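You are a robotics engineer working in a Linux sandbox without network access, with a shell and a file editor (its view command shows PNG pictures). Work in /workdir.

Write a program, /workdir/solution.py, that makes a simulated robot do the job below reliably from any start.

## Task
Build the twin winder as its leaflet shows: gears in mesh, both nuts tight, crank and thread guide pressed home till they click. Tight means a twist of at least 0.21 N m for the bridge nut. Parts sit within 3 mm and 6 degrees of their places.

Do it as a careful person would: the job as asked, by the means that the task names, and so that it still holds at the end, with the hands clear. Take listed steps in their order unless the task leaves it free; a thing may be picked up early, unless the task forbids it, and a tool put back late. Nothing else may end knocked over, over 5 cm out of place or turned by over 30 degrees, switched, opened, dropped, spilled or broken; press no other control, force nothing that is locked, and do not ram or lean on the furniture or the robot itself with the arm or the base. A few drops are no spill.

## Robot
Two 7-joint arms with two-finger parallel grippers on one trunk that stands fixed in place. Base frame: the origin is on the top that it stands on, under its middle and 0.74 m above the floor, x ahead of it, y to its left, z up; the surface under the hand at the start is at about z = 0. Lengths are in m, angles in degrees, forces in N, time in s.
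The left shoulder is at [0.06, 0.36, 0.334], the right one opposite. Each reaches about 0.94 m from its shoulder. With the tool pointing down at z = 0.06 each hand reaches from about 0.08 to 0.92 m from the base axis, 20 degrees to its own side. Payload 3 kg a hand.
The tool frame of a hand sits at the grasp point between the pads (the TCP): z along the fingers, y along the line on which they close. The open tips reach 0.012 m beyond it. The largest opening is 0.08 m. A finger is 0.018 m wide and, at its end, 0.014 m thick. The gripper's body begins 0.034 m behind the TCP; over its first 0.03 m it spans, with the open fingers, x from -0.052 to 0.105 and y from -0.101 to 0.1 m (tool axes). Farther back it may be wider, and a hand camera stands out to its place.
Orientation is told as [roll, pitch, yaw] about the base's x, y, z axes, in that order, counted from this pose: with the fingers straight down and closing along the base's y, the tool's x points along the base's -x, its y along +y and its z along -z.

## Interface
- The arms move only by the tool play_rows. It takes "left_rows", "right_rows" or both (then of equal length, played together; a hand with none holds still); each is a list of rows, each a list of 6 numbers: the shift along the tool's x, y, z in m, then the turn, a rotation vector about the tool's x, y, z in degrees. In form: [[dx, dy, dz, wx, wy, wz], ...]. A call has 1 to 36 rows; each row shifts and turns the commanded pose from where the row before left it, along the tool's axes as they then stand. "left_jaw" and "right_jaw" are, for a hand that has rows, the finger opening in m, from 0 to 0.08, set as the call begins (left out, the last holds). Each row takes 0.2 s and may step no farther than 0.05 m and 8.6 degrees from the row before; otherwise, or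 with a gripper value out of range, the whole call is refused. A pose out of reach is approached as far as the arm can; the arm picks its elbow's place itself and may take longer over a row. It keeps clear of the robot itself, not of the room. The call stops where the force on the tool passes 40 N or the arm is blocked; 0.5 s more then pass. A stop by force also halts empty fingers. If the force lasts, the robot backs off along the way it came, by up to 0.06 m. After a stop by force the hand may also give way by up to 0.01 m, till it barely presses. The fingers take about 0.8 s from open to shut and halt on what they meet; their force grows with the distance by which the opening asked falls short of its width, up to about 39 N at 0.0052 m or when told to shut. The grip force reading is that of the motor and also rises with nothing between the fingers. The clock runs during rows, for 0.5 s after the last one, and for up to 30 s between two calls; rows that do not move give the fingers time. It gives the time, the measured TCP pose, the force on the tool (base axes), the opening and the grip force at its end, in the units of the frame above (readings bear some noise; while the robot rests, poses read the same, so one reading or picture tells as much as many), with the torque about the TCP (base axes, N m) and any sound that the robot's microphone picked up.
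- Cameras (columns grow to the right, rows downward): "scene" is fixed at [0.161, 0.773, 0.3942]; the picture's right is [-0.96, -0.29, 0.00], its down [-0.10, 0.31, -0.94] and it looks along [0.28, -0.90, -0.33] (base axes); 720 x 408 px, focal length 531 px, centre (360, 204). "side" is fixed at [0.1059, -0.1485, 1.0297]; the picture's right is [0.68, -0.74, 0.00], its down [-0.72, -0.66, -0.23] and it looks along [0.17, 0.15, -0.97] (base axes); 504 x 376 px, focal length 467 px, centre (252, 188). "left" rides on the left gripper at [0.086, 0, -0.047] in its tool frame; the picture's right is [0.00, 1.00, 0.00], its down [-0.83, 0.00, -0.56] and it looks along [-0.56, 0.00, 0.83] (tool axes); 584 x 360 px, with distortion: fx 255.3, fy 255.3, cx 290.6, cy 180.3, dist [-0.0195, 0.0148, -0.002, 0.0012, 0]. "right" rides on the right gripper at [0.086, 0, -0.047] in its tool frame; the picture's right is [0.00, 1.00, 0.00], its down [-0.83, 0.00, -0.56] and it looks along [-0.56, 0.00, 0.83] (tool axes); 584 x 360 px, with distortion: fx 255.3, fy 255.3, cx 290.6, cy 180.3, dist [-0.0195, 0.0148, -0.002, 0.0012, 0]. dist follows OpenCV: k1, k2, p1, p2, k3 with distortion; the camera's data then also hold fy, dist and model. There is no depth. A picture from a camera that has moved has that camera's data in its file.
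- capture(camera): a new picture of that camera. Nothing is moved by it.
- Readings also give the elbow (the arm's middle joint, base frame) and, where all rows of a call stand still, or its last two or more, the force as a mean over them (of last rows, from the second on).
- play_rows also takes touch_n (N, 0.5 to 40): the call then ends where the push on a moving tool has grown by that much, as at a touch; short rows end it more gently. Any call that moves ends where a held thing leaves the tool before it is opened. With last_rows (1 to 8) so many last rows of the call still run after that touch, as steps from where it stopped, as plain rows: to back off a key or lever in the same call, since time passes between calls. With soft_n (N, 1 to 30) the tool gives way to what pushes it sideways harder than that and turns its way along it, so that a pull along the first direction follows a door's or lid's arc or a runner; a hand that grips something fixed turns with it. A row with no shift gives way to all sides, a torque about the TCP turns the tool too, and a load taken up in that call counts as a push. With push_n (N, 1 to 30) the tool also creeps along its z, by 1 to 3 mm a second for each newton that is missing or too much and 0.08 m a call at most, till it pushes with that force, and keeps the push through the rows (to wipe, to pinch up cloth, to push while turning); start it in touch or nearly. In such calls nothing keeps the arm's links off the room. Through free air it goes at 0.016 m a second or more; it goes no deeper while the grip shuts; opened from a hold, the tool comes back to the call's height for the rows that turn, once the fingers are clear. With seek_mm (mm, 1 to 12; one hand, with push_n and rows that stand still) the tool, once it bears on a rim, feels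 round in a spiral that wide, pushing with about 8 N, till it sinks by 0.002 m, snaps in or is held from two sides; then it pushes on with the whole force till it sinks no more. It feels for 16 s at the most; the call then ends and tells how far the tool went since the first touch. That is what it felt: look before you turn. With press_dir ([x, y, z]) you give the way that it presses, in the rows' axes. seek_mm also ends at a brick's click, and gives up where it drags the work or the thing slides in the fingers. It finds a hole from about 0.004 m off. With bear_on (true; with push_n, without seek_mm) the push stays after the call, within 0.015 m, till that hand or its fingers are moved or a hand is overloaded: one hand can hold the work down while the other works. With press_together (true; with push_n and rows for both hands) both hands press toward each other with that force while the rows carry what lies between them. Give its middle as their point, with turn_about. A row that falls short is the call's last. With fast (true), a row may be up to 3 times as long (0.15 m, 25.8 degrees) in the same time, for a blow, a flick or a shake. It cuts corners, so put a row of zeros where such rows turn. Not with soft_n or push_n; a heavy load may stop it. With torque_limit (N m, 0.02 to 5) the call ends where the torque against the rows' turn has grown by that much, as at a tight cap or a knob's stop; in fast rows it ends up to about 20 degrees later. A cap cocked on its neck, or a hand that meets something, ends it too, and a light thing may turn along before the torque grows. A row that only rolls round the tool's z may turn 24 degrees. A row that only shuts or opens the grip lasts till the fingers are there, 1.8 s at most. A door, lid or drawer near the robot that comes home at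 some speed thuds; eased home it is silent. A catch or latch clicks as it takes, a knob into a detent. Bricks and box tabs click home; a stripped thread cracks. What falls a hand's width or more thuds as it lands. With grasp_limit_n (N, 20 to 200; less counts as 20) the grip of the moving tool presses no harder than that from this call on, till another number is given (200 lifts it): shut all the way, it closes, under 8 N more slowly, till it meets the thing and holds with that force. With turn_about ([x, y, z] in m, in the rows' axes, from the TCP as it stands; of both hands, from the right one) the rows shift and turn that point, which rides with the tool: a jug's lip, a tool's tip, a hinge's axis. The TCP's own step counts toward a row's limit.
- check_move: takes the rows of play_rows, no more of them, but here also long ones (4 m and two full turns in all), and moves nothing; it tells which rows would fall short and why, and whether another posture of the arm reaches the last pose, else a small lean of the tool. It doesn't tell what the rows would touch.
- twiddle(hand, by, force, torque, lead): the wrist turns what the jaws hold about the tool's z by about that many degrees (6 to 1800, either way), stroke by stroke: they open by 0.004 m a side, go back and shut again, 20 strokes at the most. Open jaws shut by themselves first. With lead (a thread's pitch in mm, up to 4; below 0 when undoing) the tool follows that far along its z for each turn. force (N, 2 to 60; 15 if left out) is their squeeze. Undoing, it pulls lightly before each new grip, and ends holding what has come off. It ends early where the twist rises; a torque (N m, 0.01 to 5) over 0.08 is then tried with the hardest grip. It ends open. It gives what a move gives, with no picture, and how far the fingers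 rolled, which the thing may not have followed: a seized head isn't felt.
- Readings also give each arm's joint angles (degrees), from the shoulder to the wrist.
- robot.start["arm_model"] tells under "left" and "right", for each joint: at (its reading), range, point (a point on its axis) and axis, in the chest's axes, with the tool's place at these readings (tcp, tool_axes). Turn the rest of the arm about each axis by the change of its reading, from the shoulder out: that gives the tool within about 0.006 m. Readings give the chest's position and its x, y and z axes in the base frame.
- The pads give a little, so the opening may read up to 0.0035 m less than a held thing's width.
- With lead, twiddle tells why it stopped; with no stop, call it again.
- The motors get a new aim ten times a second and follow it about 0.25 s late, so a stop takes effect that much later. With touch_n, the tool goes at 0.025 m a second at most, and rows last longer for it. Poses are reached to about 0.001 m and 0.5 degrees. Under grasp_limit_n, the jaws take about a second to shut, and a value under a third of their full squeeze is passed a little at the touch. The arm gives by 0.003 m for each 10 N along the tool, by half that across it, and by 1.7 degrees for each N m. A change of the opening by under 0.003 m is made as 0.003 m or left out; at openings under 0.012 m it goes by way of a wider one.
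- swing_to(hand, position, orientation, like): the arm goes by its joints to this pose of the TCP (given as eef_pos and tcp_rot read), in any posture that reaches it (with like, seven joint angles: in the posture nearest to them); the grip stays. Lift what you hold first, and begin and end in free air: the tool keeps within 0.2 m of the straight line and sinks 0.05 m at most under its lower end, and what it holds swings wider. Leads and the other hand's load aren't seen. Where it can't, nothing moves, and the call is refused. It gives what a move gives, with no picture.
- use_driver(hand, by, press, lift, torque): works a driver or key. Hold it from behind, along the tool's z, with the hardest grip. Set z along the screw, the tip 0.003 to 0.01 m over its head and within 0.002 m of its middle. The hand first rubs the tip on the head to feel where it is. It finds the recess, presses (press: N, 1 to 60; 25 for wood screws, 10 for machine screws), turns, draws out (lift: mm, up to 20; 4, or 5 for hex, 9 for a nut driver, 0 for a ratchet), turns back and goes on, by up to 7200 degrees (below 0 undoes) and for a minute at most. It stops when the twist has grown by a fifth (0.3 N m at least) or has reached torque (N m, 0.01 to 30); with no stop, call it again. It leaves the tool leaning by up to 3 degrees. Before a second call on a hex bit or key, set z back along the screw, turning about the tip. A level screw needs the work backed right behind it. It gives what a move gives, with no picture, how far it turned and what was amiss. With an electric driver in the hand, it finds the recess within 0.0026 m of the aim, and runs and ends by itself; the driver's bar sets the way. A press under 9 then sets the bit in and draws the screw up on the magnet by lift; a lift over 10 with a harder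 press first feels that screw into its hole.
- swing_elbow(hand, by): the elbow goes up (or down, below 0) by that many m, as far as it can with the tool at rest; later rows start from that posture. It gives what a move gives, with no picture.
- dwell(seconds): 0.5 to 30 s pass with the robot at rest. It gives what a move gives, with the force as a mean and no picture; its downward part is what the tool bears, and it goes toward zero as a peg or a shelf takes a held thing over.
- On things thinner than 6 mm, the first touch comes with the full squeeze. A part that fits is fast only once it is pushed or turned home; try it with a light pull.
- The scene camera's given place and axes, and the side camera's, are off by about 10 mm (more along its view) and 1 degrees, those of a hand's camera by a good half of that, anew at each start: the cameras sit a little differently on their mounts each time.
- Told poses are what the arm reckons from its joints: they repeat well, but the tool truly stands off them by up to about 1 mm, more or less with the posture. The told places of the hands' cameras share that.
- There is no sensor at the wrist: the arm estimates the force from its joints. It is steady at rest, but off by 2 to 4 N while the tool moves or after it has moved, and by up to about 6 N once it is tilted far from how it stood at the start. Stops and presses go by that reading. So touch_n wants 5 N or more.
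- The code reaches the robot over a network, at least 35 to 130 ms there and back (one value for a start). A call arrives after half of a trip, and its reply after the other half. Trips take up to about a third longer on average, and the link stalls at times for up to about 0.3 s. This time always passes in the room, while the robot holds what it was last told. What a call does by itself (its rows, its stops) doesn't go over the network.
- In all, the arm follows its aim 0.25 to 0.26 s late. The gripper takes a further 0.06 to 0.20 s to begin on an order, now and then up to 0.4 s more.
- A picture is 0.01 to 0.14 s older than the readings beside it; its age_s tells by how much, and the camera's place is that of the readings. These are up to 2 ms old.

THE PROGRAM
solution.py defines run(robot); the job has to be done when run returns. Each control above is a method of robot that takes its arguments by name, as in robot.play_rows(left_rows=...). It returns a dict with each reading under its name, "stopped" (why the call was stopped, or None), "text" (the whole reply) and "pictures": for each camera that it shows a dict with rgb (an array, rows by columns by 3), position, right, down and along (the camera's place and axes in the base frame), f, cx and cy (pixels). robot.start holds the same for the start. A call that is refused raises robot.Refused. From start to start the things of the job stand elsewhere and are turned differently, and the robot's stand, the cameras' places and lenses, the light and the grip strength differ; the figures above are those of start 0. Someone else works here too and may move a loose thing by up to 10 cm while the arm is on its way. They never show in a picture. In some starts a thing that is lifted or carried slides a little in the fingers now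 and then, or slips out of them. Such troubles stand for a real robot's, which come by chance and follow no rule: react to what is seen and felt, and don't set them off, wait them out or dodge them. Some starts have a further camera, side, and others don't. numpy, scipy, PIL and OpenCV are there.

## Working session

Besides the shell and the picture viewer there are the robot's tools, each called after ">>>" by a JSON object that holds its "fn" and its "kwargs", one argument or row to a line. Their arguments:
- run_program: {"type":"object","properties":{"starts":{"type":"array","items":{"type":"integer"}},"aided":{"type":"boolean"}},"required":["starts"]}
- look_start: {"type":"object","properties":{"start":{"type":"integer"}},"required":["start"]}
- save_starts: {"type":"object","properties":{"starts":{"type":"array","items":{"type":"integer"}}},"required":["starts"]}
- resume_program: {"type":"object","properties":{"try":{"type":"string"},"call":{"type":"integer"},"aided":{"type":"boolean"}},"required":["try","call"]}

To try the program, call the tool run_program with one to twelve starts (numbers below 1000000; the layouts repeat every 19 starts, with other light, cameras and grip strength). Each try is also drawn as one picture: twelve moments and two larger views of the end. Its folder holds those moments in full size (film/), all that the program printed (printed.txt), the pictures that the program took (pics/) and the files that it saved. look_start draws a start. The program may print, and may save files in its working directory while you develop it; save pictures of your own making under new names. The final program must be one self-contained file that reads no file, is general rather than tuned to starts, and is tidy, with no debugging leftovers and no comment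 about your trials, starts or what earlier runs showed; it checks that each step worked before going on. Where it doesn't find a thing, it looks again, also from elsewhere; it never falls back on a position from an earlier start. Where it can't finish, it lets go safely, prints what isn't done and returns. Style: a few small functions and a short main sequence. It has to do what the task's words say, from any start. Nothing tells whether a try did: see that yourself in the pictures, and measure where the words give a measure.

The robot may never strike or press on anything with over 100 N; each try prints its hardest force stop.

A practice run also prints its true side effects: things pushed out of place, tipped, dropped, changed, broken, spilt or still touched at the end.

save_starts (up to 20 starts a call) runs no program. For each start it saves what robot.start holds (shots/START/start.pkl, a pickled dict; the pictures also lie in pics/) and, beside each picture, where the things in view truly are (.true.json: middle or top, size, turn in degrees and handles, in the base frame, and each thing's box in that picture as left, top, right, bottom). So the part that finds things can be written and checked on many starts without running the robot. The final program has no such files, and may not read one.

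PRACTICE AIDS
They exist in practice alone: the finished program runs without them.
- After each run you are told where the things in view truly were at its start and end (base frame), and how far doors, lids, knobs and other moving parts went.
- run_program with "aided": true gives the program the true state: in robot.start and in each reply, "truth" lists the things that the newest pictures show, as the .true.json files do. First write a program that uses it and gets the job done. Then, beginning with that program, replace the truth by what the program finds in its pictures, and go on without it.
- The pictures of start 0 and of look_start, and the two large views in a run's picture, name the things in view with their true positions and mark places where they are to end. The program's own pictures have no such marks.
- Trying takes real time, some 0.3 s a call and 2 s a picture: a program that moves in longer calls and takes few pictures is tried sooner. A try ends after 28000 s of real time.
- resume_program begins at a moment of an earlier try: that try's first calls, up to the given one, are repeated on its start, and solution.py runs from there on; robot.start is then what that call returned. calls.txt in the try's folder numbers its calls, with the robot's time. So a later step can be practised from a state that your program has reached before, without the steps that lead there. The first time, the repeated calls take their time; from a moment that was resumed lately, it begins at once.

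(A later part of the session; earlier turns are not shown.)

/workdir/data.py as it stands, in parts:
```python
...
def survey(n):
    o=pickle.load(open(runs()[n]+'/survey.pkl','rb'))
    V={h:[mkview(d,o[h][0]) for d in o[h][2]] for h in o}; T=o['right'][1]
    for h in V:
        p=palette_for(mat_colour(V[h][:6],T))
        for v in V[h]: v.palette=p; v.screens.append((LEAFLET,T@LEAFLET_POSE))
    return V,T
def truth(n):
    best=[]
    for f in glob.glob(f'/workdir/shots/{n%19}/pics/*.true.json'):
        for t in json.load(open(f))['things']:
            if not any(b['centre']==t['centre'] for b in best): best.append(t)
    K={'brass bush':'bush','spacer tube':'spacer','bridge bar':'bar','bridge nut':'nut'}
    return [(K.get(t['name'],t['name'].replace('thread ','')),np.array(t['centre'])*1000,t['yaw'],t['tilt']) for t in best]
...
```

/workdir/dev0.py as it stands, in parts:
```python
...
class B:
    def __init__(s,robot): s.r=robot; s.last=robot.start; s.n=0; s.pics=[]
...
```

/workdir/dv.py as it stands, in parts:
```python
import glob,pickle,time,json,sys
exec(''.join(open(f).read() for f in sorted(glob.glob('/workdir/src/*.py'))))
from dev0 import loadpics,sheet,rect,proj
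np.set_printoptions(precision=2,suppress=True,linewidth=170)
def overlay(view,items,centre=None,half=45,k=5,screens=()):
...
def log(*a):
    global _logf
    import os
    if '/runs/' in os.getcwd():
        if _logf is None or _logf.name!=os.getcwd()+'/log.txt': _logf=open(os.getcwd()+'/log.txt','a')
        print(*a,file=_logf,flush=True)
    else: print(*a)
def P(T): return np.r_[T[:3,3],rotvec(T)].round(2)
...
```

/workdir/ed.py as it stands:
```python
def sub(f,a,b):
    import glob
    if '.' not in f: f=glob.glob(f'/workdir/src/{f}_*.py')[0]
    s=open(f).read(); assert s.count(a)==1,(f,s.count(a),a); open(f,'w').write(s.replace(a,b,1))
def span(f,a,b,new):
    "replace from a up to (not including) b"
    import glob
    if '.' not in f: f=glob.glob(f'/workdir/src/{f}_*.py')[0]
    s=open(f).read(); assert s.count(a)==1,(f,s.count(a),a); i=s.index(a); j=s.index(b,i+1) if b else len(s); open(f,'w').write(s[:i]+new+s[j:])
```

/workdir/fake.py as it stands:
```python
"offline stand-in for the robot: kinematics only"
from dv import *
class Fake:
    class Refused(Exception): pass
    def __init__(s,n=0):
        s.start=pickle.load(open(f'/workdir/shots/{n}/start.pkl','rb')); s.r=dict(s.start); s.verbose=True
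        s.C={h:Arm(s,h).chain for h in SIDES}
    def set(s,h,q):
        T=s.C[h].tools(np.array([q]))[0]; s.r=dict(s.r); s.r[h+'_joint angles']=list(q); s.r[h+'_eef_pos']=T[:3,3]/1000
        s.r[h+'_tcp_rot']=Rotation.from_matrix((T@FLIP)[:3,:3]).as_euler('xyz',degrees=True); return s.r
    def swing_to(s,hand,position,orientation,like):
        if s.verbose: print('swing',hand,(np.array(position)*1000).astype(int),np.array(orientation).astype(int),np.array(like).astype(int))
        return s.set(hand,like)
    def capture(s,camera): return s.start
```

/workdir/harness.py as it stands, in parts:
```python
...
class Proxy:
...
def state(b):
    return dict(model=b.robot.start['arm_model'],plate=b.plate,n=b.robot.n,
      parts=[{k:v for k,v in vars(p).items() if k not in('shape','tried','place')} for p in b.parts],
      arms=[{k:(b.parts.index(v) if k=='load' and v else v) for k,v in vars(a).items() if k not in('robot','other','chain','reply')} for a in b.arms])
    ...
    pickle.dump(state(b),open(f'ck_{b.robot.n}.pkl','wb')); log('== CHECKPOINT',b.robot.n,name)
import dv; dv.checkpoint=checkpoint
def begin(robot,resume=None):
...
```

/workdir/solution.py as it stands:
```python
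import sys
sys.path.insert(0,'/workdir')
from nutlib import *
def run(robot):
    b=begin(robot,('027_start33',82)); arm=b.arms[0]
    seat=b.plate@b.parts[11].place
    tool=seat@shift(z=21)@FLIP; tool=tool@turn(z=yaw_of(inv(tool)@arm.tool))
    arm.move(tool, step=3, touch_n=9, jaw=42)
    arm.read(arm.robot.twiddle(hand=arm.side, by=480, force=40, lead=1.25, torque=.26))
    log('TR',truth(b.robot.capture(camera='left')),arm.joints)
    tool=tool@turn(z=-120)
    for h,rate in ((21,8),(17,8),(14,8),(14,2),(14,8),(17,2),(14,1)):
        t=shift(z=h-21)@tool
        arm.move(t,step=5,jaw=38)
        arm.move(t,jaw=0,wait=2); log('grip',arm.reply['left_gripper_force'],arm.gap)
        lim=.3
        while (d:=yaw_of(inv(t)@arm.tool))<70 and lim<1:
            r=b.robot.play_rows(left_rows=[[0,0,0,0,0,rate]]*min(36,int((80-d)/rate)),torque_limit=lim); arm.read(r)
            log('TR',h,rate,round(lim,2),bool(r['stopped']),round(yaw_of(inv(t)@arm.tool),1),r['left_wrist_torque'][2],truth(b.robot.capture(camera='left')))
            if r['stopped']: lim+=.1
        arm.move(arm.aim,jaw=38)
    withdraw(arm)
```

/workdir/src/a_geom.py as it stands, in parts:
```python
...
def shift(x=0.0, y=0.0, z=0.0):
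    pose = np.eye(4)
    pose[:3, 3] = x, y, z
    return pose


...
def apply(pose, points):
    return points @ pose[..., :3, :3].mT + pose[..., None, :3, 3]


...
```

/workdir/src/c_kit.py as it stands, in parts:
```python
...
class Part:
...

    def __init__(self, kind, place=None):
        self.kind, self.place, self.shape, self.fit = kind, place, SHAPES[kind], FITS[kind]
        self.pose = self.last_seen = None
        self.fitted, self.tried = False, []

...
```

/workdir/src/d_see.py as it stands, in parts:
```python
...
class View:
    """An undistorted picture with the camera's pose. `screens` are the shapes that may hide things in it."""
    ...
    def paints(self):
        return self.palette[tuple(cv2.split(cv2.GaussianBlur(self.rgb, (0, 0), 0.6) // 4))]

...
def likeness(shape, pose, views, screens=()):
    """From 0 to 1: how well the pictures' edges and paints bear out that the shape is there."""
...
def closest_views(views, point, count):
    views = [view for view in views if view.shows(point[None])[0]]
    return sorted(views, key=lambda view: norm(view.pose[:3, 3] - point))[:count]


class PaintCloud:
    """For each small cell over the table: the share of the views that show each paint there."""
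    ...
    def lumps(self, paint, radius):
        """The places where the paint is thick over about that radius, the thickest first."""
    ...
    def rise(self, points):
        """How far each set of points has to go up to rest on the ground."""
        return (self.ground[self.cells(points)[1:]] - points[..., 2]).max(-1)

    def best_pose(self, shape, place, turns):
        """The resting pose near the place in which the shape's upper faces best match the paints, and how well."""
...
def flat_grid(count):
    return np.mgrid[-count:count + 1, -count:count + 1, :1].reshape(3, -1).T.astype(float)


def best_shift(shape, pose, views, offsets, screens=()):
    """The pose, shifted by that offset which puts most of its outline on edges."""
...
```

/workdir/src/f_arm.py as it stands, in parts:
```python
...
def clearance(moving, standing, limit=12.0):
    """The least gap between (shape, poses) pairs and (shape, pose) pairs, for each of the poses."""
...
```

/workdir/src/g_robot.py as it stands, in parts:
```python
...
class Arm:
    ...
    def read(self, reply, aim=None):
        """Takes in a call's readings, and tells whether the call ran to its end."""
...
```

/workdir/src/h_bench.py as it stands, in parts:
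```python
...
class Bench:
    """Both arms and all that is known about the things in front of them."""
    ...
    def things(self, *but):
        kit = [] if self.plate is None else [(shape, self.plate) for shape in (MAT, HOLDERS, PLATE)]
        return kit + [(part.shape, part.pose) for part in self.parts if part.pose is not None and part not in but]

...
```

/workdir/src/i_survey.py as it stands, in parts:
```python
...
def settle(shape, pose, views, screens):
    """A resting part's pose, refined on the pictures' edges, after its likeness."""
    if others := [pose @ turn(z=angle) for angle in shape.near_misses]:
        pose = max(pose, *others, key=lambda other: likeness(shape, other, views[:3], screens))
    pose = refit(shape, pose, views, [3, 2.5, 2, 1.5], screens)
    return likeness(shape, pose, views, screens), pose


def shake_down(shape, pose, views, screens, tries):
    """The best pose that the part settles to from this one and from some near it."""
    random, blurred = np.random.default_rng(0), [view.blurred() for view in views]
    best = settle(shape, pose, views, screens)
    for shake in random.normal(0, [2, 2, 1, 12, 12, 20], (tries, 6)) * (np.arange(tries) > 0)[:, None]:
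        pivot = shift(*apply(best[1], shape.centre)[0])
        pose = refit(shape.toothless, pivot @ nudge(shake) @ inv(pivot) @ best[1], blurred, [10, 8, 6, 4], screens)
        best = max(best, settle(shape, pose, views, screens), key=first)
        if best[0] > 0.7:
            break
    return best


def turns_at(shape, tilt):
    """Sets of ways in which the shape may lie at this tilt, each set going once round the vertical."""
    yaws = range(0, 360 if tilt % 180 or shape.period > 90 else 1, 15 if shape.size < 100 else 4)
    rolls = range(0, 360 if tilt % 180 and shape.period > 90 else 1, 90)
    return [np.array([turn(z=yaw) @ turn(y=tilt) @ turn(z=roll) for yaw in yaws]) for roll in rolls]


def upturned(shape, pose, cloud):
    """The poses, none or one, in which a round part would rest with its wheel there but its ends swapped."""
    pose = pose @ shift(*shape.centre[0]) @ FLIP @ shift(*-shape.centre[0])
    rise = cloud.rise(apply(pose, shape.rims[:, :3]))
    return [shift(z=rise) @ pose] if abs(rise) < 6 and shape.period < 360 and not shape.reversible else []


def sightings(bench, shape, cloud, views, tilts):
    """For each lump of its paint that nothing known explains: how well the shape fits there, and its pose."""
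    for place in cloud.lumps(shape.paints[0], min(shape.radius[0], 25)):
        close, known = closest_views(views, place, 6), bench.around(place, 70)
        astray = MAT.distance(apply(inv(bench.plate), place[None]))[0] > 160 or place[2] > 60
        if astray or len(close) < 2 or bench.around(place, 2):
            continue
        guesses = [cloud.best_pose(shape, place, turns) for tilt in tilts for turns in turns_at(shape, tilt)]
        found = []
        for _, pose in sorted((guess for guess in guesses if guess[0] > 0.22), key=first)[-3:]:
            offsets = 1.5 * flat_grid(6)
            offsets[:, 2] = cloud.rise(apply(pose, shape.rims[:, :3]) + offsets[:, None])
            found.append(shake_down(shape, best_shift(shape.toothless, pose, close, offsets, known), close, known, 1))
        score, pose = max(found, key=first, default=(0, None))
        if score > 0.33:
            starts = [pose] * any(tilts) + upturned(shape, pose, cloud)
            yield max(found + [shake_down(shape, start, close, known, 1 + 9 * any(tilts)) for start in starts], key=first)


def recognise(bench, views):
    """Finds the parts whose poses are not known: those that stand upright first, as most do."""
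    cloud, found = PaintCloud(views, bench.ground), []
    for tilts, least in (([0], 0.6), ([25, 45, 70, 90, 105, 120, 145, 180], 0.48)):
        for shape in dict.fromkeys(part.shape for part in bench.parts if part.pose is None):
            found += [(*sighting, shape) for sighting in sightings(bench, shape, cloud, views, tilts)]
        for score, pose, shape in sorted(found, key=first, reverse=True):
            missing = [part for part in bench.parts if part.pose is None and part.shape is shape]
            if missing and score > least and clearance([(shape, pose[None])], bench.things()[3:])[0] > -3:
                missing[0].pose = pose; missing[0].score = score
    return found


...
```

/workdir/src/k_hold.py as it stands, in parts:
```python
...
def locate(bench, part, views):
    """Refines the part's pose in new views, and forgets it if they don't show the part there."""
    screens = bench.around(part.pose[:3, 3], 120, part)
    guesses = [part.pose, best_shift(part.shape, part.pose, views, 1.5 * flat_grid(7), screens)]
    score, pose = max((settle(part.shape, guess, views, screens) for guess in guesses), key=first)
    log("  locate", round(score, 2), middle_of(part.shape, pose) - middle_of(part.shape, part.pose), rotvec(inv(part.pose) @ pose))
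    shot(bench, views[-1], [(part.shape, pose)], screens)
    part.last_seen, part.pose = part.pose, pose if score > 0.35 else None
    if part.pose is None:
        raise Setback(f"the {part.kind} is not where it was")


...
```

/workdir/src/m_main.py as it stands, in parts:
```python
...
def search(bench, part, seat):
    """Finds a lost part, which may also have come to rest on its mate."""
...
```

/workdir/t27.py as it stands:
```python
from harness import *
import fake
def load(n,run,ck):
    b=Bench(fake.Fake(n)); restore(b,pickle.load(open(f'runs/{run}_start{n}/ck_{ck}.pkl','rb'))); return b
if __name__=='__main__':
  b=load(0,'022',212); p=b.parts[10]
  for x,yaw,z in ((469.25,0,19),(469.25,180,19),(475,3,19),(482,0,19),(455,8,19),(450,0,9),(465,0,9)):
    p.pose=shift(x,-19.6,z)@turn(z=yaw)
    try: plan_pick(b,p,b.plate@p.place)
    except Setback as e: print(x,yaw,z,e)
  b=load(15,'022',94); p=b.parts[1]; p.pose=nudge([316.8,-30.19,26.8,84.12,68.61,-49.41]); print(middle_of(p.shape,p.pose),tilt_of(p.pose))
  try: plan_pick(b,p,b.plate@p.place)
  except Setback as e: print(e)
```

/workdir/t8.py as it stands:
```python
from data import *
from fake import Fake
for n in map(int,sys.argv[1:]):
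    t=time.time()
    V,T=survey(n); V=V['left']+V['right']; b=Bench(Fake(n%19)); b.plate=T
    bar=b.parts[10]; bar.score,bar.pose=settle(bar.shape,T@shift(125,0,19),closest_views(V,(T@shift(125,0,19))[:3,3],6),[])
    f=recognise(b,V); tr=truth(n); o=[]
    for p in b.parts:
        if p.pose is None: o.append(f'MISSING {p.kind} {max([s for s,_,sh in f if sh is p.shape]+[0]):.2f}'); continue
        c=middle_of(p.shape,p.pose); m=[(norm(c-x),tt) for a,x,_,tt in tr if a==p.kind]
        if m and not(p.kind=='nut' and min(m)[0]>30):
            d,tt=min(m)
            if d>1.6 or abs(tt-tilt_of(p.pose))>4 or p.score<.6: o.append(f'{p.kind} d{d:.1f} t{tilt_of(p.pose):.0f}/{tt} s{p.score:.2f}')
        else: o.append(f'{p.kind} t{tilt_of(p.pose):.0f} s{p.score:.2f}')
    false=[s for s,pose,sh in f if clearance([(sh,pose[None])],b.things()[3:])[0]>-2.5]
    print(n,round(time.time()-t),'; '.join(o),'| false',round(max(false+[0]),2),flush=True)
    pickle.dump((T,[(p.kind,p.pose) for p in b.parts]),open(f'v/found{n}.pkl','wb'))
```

View /workdir/v/a.png

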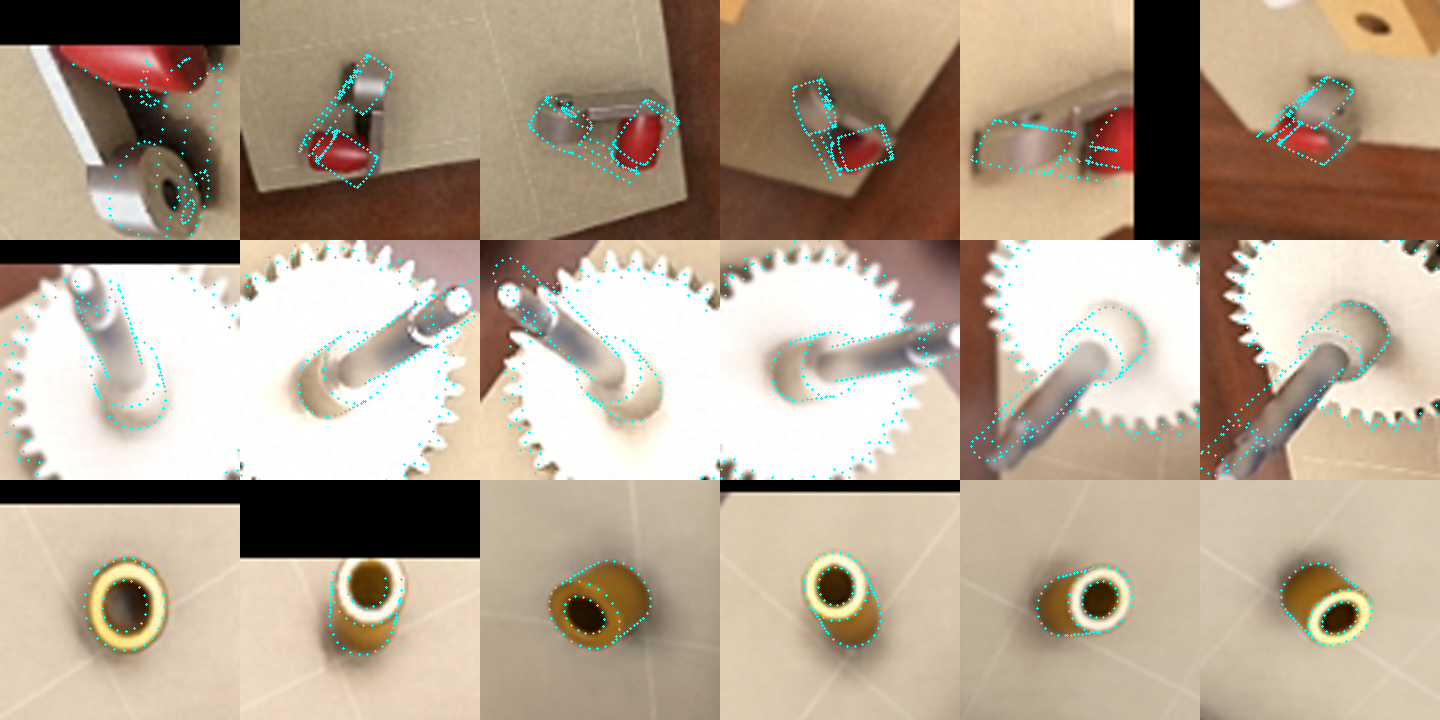

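```bash
cd /workdir && cat > t37.py <<'EOF'
from data import *
from fake import Fake
import dv
n,kind=int(sys.argv[1]),sys.argv[2]
V,T=survey(n); V=V['left']+V['right']; b=Bench(Fake(n%19)); b.plate=T; print(P(T),[t for t in truth(n) if t[0]==kind])
cloud=PaintCloud(V,b.ground); sh=SHAPES[kind]
_s=dv.shake_down
def sd(shape,pose,views,screens,tries):
    r=_s(shape,pose,views,screens,tries); print('   ',tries,P(pose),'->',round(r[0],2),P(r[1])); return r
dv.shake_down=sd
for tilts in ([0],[25, 45, 70, 90, 105, 120, 145, 180]):
    for s,p in sightings(b,sh,cloud,V,tilts): print(round(s,2),P(p))
EOF
python t37.py 24 "big gear" | head -40; python t37.py 19 crank | head -60
```

```text
[ 289.77 -119.75    0.      0.      0.      0.11] [('big gear', array([ 180., -101.,   49.]), 5.0, 0)]
    1 [419.5 -73.    8.7   0.    0.    0. ] -> 0.23 [419.22 -73.08   8.76   0.     0.     2.9 ]
    1 [ 185.  -103.5    8.7    0.     0.     0. ] -> 0.38 [ 183.49 -102.84    8.68    0.01   -0.      1.69]
0.38 [ 183.49 -102.84    8.68    0.01   -0.      1.69]
    1 [ 168.  -451.5    8.7    0.     0.     0. ] -> 0.21 [ 165.41 -452.7     8.69    0.     -0.      7.62]
    1 [ 332.  -328.5   11.     0.     0.     0. ] -> 0.1 [ 331.96 -329.59   10.99    0.     -0.      0.68]
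    1 [ 422.  -225.     8.7    0.     0.     0. ] -> 0.26 [ 423.48 -223.89    8.68   -0.      0.      9.35]
    1 [ 413.97 -111.06   61.01  -76.53   99.74   44.19] -> 0.21 [ 415.54 -110.34   61.19  -70.15  106.57   52.06]
    1 [ 402.89 -134.5    10.31    0.     25.      0.  ] -> 0.24 [ 406.37 -136.75    7.56   -2.77   22.81   -0.85]
    1 [ 416.5  -116.29   45.02  -67.42   87.87   51.74] -> 0.24 [ 415.18 -115.96   45.5   -59.4    91.49   55.65]
    1 [ 215.29 -108.     45.02 -134.84   17.75  103.47] -> 0.27 [ 215.95 -108.04   44.26 -134.43   22.19  103.41]
    1 [ 201.79 -108.29   21.3   -63.5     8.36  153.31] -> 0.29 [ 196.7  -106.47   15.07  -53.79    5.76  160.28]
    1 [ 191.88 -111.88   10.31  -29.34   12.15  132.37] -> 0.38 [ 187.   -106.64    8.56  -18.49    5.83  141.68]
    10 [ 187.   -106.64    8.56  -18.49    5.83  141.68] -> 0.5 [ 181.05 -103.32    9.     -5.24    3.08  139.68]
0.5 [ 181.05 -103.32    9.     -5.24    3.08  139.68]
    1 [ 150.   -468.59   40.4   -46.72   80.93   46.72] -> 0.3 [ 151.34 -471.73   36.51  -45.65   75.56   51.12]
    1 [ 171.29 -444.     47.19  117.     67.55  -67.55] -> 0.22 [ 172.65 -444.15   47.29  114.99   71.68  -66.51]
    1 [ 187.19 -412.44   45.02  104.27   60.2   -80.01] -> 0.17 [ 185.9  -409.41   42.43   97.38   60.1   -75.87]
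    1 [ 339.66 -359.39   40.4   -80.18   61.52   80.18] -> 0.12 [ 339.38 -359.6    40.51  -78.03   66.38   84.05]
    1 [ 325.12 -323.12   15.8     9.81   23.69  -44.27] -> 0.12 [ 325.69 -322.89   16.18   10.09   23.18  -46.1 ]
    1 [ 345.79 -316.71   45.02  115.36   47.78  -88.52] -> 0.11 [ 347.41 -321.13   42.55  116.84   40.05 -100.08]
    1 [ 444.03 -252.06   61.01 -104.27   80.01   60.2 ] -> 0.27 [ 444.14 -251.97   61.72 -100.63   88.29   61.84]
    1 [ 426.66 -240.89   40.4   -80.18   61.52   80.18] -> 0.26 [ 429.2  -241.28   42.22  -83.31   62.07   77.07]
    1 [ 431.   -240.29   45.02  -92.5    70.98   70.98] -> 0.28 [ 427.86 -240.75   45.56  -86.82   77.16   70.17]
[339.46 -19.95   0.     0.     0.     0.03] []
    1 [ 299.5 -216.5    9.     0.     0.   -90. ] -> 0.23 [ 299.44 -216.25    9.     -0.      0.    -89.68]
    1 [ 234.29 -369.29    9.      0.      0.    -45.  ] -> 0.33 [ 230.46 -369.59    8.99   -0.      0.    -34.21]
    1 [ 455.79 -324.29    9.      0.      0.    -45.  ] -> 0.32 [ 456.07 -324.83    9.11    0.      0.    -39.97]
    1 [ 296.5  -265.5    46.18  -69.28   69.28   69.28] -> 0.33 [ 295.82 -262.3    48.02  -71.29   76.6    65.72]
    1 [ 282.6  -225.5    22.92  -80.18   80.18  -61.52] -> 0.31 [ 281.39 -225.7    19.45  -85.29   73.    -66.32]
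    1 [ 280.5  -225.5    18.83  -69.28   69.28  -69.28] -> 0.31 [ 281.38 -225.2    19.18  -62.48   76.78  -68.31]
    10 [ 295.82 -262.3    48.02  -71.29   76.6    65.72] -> 0.34 [ 292.91 -249.68   49.7   -87.54   81.34   45.85]
0.34 [ 292.91 -249.68   49.7   -87.54   81.34   45.85]
    1 [ 238.13 -354.6    23.01  -80.01  104.27  -60.2 ] -> 0.34 [ 239.35 -354.13   25.13  -68.82  105.72  -59.38]
    1 [ 227.5  -369.5    18.83  -69.28   69.28  -69.28] -> 0.35 [ 232.28 -369.11   17.38  -63.05   75.21  -79.43]
    1 [ 233.44 -367.65   21.34  -70.98   92.5   -70.98] -> 0.35 [ 233.64 -368.16   21.15  -71.63   95.49  -70.73]
    10 [ 233.64 -368.16   21.15  -71.63   95.49  -70.73] -> 0.4 [ 229.9  -376.04   33.36  -46.12   88.03  -47.5 ]
0.4 [ 229.9  -376.04   33.36  -46.12   88.03  -47.5 ]
    1 [ 465.47 -312.86   22.92  102.29  -27.41  -21.03] -> 0.49 [ 461.3  -314.33   22.76   97.29  -13.37  -21.89]
    1 [ 448.33 -328.74   22.92  -98.89   40.96  -31.43] -> 0.47 [ 448.69 -328.12   21.72  -98.25   40.39  -33.04]
    1 [ 450.91 -329.16   18.83  -84.92   35.18  -35.18] -> 0.5 [ 450.71 -328.07   18.5   -84.75   34.77  -38.  ]
    10 [ 450.71 -328.07   18.5   -84.75   34.77  -38.  ] -> 0.5 [ 450.8  -328.03   18.34  -83.44   34.65  -38.18]
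0.5 [ 450.71 -328.07   18.5   -84.75   34.77  -38.  ]
```

```bash
cd /workdir && cat > /tmp/e4.py <<'EOF'
from ed import *
span('i','''        for _, pose in sorted((guess for guess in guesses''','def recognise','''        for _, pose in sorted((guess for guess in guesses if guess[0] > 0.22), key=first)[-4:]:
            offsets = 1.5 * flat_grid(4 + int(min(shape.radius[0], 30) / 3.5))
            offsets[:, 2] = cloud.rise(apply(pose, shape.rims[:, :3]) + offsets[:, None])
            pose = best_shift(shape.toothless, pose, close, offsets, known)
            found += [shake_down(shape, start, close, known, 1 + 7 * any(tilts)) for start in (pose, *upturned(shape, pose, cloud))]
        if found:
            yield max(found, key=first)


''')
sub('i','''        if best[0] > 0.7:
''','''        if not 0.35 < best[0] < 0.7:
''')
sub('k','''    part.last_seen, part.pose = part.pose, pose if score > 0.35 else None
''','''    lenient = len(part.tried) > 2 or any(arm.load for arm in bench.arms)
    part.last_seen, part.pose = part.pose, pose if score > (0.35 if lenient else 0.5) else None
''')
EOF
PYTHONPATH=. python /tmp/e4.py; export OMP_NUM_THREADS=1 OPENBLAS_NUM_THREADS=1; (timeout 560 python t8.py 19 24 26 27 28 29 1 3 4 > /tmp/a.txt 2>&1 &  timeout 560 python t8.py 30 31 32 33 34 37 2 16 17 > /tmp/b.txt 2>&1; wait); cat /tmp/a.txt /tmp/b.txt
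```

```text
19 47 nut t0 s0.82; guide t84 s0.76; green reel d2.3 t90/90 s0.81; green bobbin d1.8 t34/36 s0.78; crank t90 s0.73 | false 0.46
24 48 MISSING big gear 0.45; nut t0 s0.75; guide t79 s0.73; green reel d2.1 t90/90 s0.77; crank t88 s0.66 | false 0.45
26 65 spacer d2.0 t91/90 s0.75; nut t0 s0.78; guide t81 s0.67; crank t116 s0.69 | false 0.37
27 33 nut t0 s0.77; guide t67 s0.72; crank t92 s0.68 | false 0.29
28 30 spindle gear d1.8 t0/0 s0.68; nut t0 s0.76; guide t85 s0.73; crank t50 s0.73 | false 0.31
29 41 nut t0 s0.76; guide t84 s0.74; crank t92 s0.70 | false 0.4
1 38 nut t0 s0.75; guide t72 s0.74; crank t86 s0.70 | false 0.41
3 30 nut t0 s0.71; guide t84 s0.64; green reel d2.2 t88/90 s0.73; crank t97 s0.64 | false 0.29
4 49 nut t0 s0.74; guide t88 s0.69; green bobbin d3.2 t29/32 s0.77; crank t92 s0.70 | false 0.39
30 49 nut t0 s0.81; guide t84 s0.76; red reel d2.2 t90/90 s0.81; crank t89 s0.71 | false 0.44
31 30 nut t0 s0.81; guide t83 s0.70; red reel d2.5 t91/90 s0.77; crank t113 s0.69 | false 0
32 59 nut t0 s0.81; guide t83 s0.72; red reel d2.6 t91/90 s0.77; crank t91 s0.67 | false 0.47
33 41 bush d0.5 t0/0 s0.58; idler gear d2.1 t122/121 s0.77; nut t0 s0.78; guide t84 s0.71; crank t92 s0.68 | false 0.35
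34 55 nut t0 s0.70; guide t97 s0.72; green reel d2.9 t88/90 s0.70; crank t91 s0.67 | false 0.3
37 41 nut t0 s0.83; guide t84 s0.76; red reel d1.6 t91/90 s0.82; crank t89 s0.73 | false 0
2 26 nut t0 s0.76; guide t83 s0.72; crank t89 s0.71 | false 0
16 42 nut t0 s0.77; guide t82 s0.68; green reel d1.9 t91/90 s0.80; crank t95 s0.72 | false 0.61
17 39 nut t0 s0.77; guide t85 s0.68; red reel d1.7 t0/0 s0.75; green reel d2.6 t90/90 s0.72; red bobbin d1.8 t0/0 s0.75; green bobbin d1.7 t0/0 s0.78; crank t89 s0.67 | false 0.47
```

```bash
cd /workdir && export OMP_NUM_THREADS=1 OPENBLAS_NUM_THREADS=1; cat >> t37.py <<'EOF'
EOF
cat > t38.py <<'EOF'
from data import *
from fake import Fake
n=24
V,T=survey(n); V=V['left']+V['right']; b=Bench(Fake(n%19)); b.plate=T
cloud=PaintCloud(V,b.ground); sh=SHAPES['big gear']
L=cloud.lumps(sh.paints[0],25); print(L[:6])
pl=min(L,key=lambda p:norm(p[:2]-[180,-101])); print(pl); s,p=cloud.best_pose(sh,pl,turns_at(sh,0)[0]); print(s,P(p))
close=closest_views(V,pl,6)
for v in close: print(v.pose[:3,3])
for x in (shift(180,-101,9),shift(185,-103.5,9)):
    s,p=settle(sh,x,close,[]); print(s,P(p),[round(likeness(sh,p,[v]),2) for v in close])
off=1.5*flat_grid(12); off[:,2]=cloud.rise(apply(shift(180,-101,9),sh.rims[:,:3])+off[:,None]); print(np.unique(off[:,2].round(1)))
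print(P(best_shift(sh.toothless,shift(180,-101,9),close,off)))
s,p=settle(sh,shift(180,-101,9),close,[])
ims=[overlay(v,[(sh,p)],p[:3,3]+[0,0,20],80,2) for v in close]
cv2.imwrite('v/a.png',np.vstack([np.hstack(ims[i:i+3]) for i in(0,3)])[...,::-1])
EOF
python t38.py; cat > t39.py <<'EOF'
from data import *
from fake import Fake
n=16
V,T=survey(n); V=V['left']+V['right']; b=Bench(Fake(n%19)); b.plate=T
bar=b.parts[10]; bar.score,bar.pose=settle(bar.shape,T@shift(125,0,19),closest_views(V,(T@shift(125,0,19))[:3,3],6),[])
f=recognise(b,V); N={id(v):k for k,v in SHAPES.items()}
for s,pose,sh in f:
    if s>.45: print(N[id(sh)],round(s,2),P(pose),clearance([(sh,pose[None])],b.things()[3:])[0].round(1))
EOF
python t39.py
```

```text
[[ 415.    -87.5    32.52]
 [ 185.    -97.5    35.97]
 [ 415.   -547.5    14.6 ]
 [ 637.5   155.     45.1 ]
 [ 165.   -450.     40.28]
 [ 335.   -330.     35.67]]
[185.   -97.5   35.97]
0.6587566084454263 [ 176.  -100.5    8.7    0.     0.     0. ]
[243.98 -97.95 229.28]
[ 247.67 -144.1   227.57]
[266.41 -95.62 230.51]
[263.57  15.72 200.52]
[240.71  15.88 210.78]
[ 267.67 -145.98  232.43]
0.6992457445899222 [ 179.79 -100.81    9.12    0.01    0.      4.93] [np.float64(0.61), np.float64(0.73), np.float64(0.75), np.float64(0.78), np.float64(0.58), np.float64(0.67)]
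0.3494760023099506 [ 184.6  -103.63    8.98    0.      0.      5.28] [np.float64(0.27), np.float64(0.47), np.float64(0.37), np.float64(0.31), np.float64(0.23), np.float64(0.42)]
[-0.3  1. ]
[ 180.  -101.     8.7    0.     0.     0. ]
bush 0.75 [369.89  94.68   8.93  -0.01  -0.     0.01] -7.8
bush 0.81 [437.98 104.75   9.    -0.    -0.     0.01] -7.8
bush 0.76 [327.92  96.47   8.86  -0.     0.     0.  ] -7.8
bush 0.65 [204.77  62.1    8.86  -0.     0.     0.  ] -7.8
spindle gear 0.78 [198.12 -66.14   8.7    0.    -0.    -5.61] -7.0
spindle gear 0.76 [423.05 183.1    8.57  -0.    -0.     3.6 ] -7.0
idler gear 0.77 [106.72  22.5   -0.25   0.     0.     9.08] -7.0
big gear 0.76 [143.57 232.68   8.6    0.02   0.     2.81] -7.0
spacer 0.69 [ 286.82 -226.85    8.99   -0.      0.      0.  ] -9.0
spacer 0.81 [ 142.87 -246.14    9.19   -0.     -0.     -0.01] -9.0
nut 0.84 [ 335.14 -233.89    9.1     0.     -0.      0.  ] -4.5
nut 0.77 [ 403.02 -252.32    9.16    0.      0.      0.  ] -4.5
red reel 0.76 [ 283.43 -426.56    8.88   -0.01    0.01    0.  ] -14.9
red bobbin 0.79 [ 245.71 -299.97    8.95   -0.     -0.      0.01] -6.5
red bobbin 0.5 [ 464.95 -346.33    0.01   -0.      0.     -0.  ] -4.9
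green bobbin 0.79 [ 192.83 -194.33    8.76   -0.      0.      0.01] -6.5
guide 0.48 [ 428.16 -137.95   23.87  -83.77   74.43   71.03] -4.0
guide 0.68 [ 461.26 -404.96   13.88 -112.97   11.85  129.11] -5.2
guide 0.61 [ 159.04  248.48   12.31  117.26   15.97 -120.53] 0.3
guide 0.46 [ 460.34 -205.3    19.65   76.76   77.53  -63.17] 12.0
guide 0.48 [ 150.33  223.64   41.71 -114.66   40.3    38.3 ] -4.7
green reel 0.8 [ 222.77 -437.34   16.9    69.42   70.71  -67.97] -14.9
crank 0.72 [ 448.55 -322.2    20.58   97.21   -4.91  -38.03] -7.3
```

View /workdir/v/a.png

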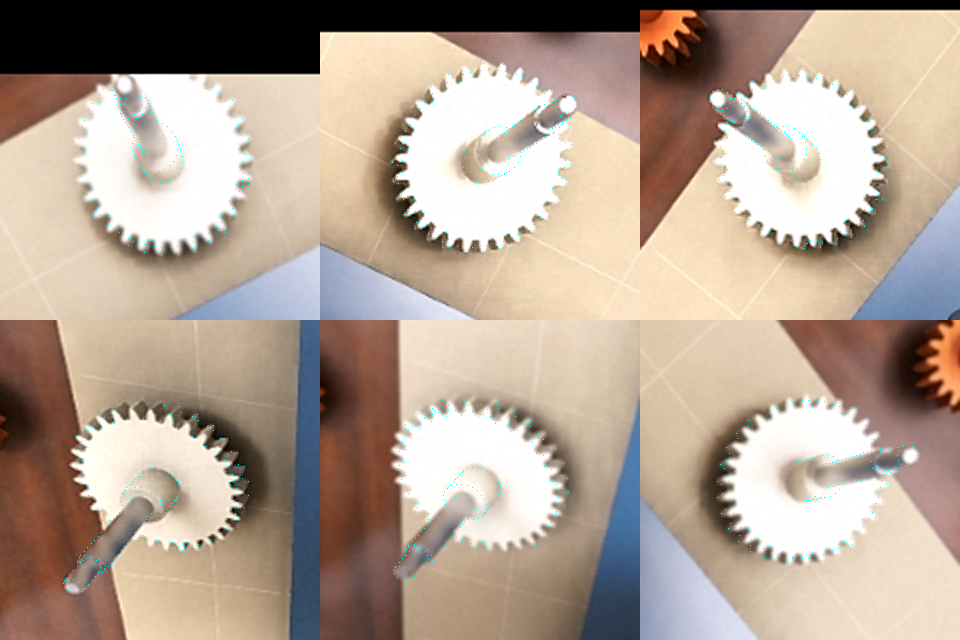

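```bash
cd /workdir && cat > /tmp/e5.py <<'EOF'
from ed import *
sub('i','''            pose = best_shift(shape.toothless, pose, close, offsets, known)
''','''            pose = best_shift(shape.toothless, pose, close if shape.toothless is shape else map(View.blurred, close), offsets, known)
''')
EOF
PYTHONPATH=. python /tmp/e5.py; export OMP_NUM_THREADS=1 OPENBLAS_NUM_THREADS=1; (timeout 570 python t8.py 19 24 26 27 28 29 1 3 4 5 6 > /tmp/a.txt 2>&1 &  timeout 570 python t8.py 30 31 32 33 34 37 2 16 17 11 15 18 > /tmp/b.txt 2>&1; wait); cat /tmp/a.txt /tmp/b.txt | sed 's/nut t0 s0.[78][0-9]; //; s/[a-z]* reel d[0-9.]* t[0-9]*\/90 s0.[78][0-9]; //'
```

```text
19 39 guide t84 s0.76; green bobbin d1.8 t34/36 s0.78; crank t90 s0.73 | false 0.47
24 33 guide t79 s0.73; crank t88 s0.66 | false 0.43
26 57 spacer d2.0 t91/90 s0.75; guide t81 s0.67; crank t116 s0.69 | false 0.37
27 32 guide t67 s0.72; crank t92 s0.68 | false 0.29
28 26 spindle gear d1.8 t0/0 s0.68; guide t85 s0.73; crank t50 s0.73 | false 0.31
29 40 guide t84 s0.74; crank t92 s0.70 | false 0.4
1 37 guide t72 s0.74; crank t86 s0.70 | false 0.41
3 30 guide t84 s0.64; crank t97 s0.64 | false 0.29
4 57 guide t88 s0.69; green bobbin d3.2 t29/32 s0.77; crank t92 s0.70 | false 0.36
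5 38 guide t86 s0.68; green bobbin d1.9 t0/0 s0.74; crank t92 s0.71 | false 0.45
6 58 big gear d1.4 t23/26 s0.55; guide t68 s0.74; crank t90 s0.76 | false 0.45
30 41 guide t84 s0.76; crank t89 s0.71 | false 0.44
31 26 guide t83 s0.70; crank t113 s0.69 | false 0
32 53 guide t83 s0.72; crank t91 s0.67 | false 0.46
33 38 bush d0.5 t0/0 s0.58; idler gear d2.2 t122/121 s0.77; guide t84 s0.71; crank t92 s0.68 | false 0.35
34 50 guide t97 s0.72; crank t91 s0.67 | false 0.3
37 40 guide t84 s0.76; crank t89 s0.73 | false 0.23
2 25 guide t83 s0.72; crank t89 s0.71 | false 0
16 43 guide t82 s0.68; crank t95 s0.72 | false 0.64
17 45 guide t85 s0.68; red reel d1.7 t0/0 s0.75; red bobbin d1.8 t0/0 s0.75; green bobbin d1.7 t0/0 s0.78; crank t89 s0.67 | false 0.47
11 48 guide t81 s0.71; crank t90 s0.74 | false 0.46
15 48 guide t97 s0.74; crank t90 s0.69 | false 0.34
18 48 guide t84 s0.72; crank t87 s0.72 | false 0.36
```

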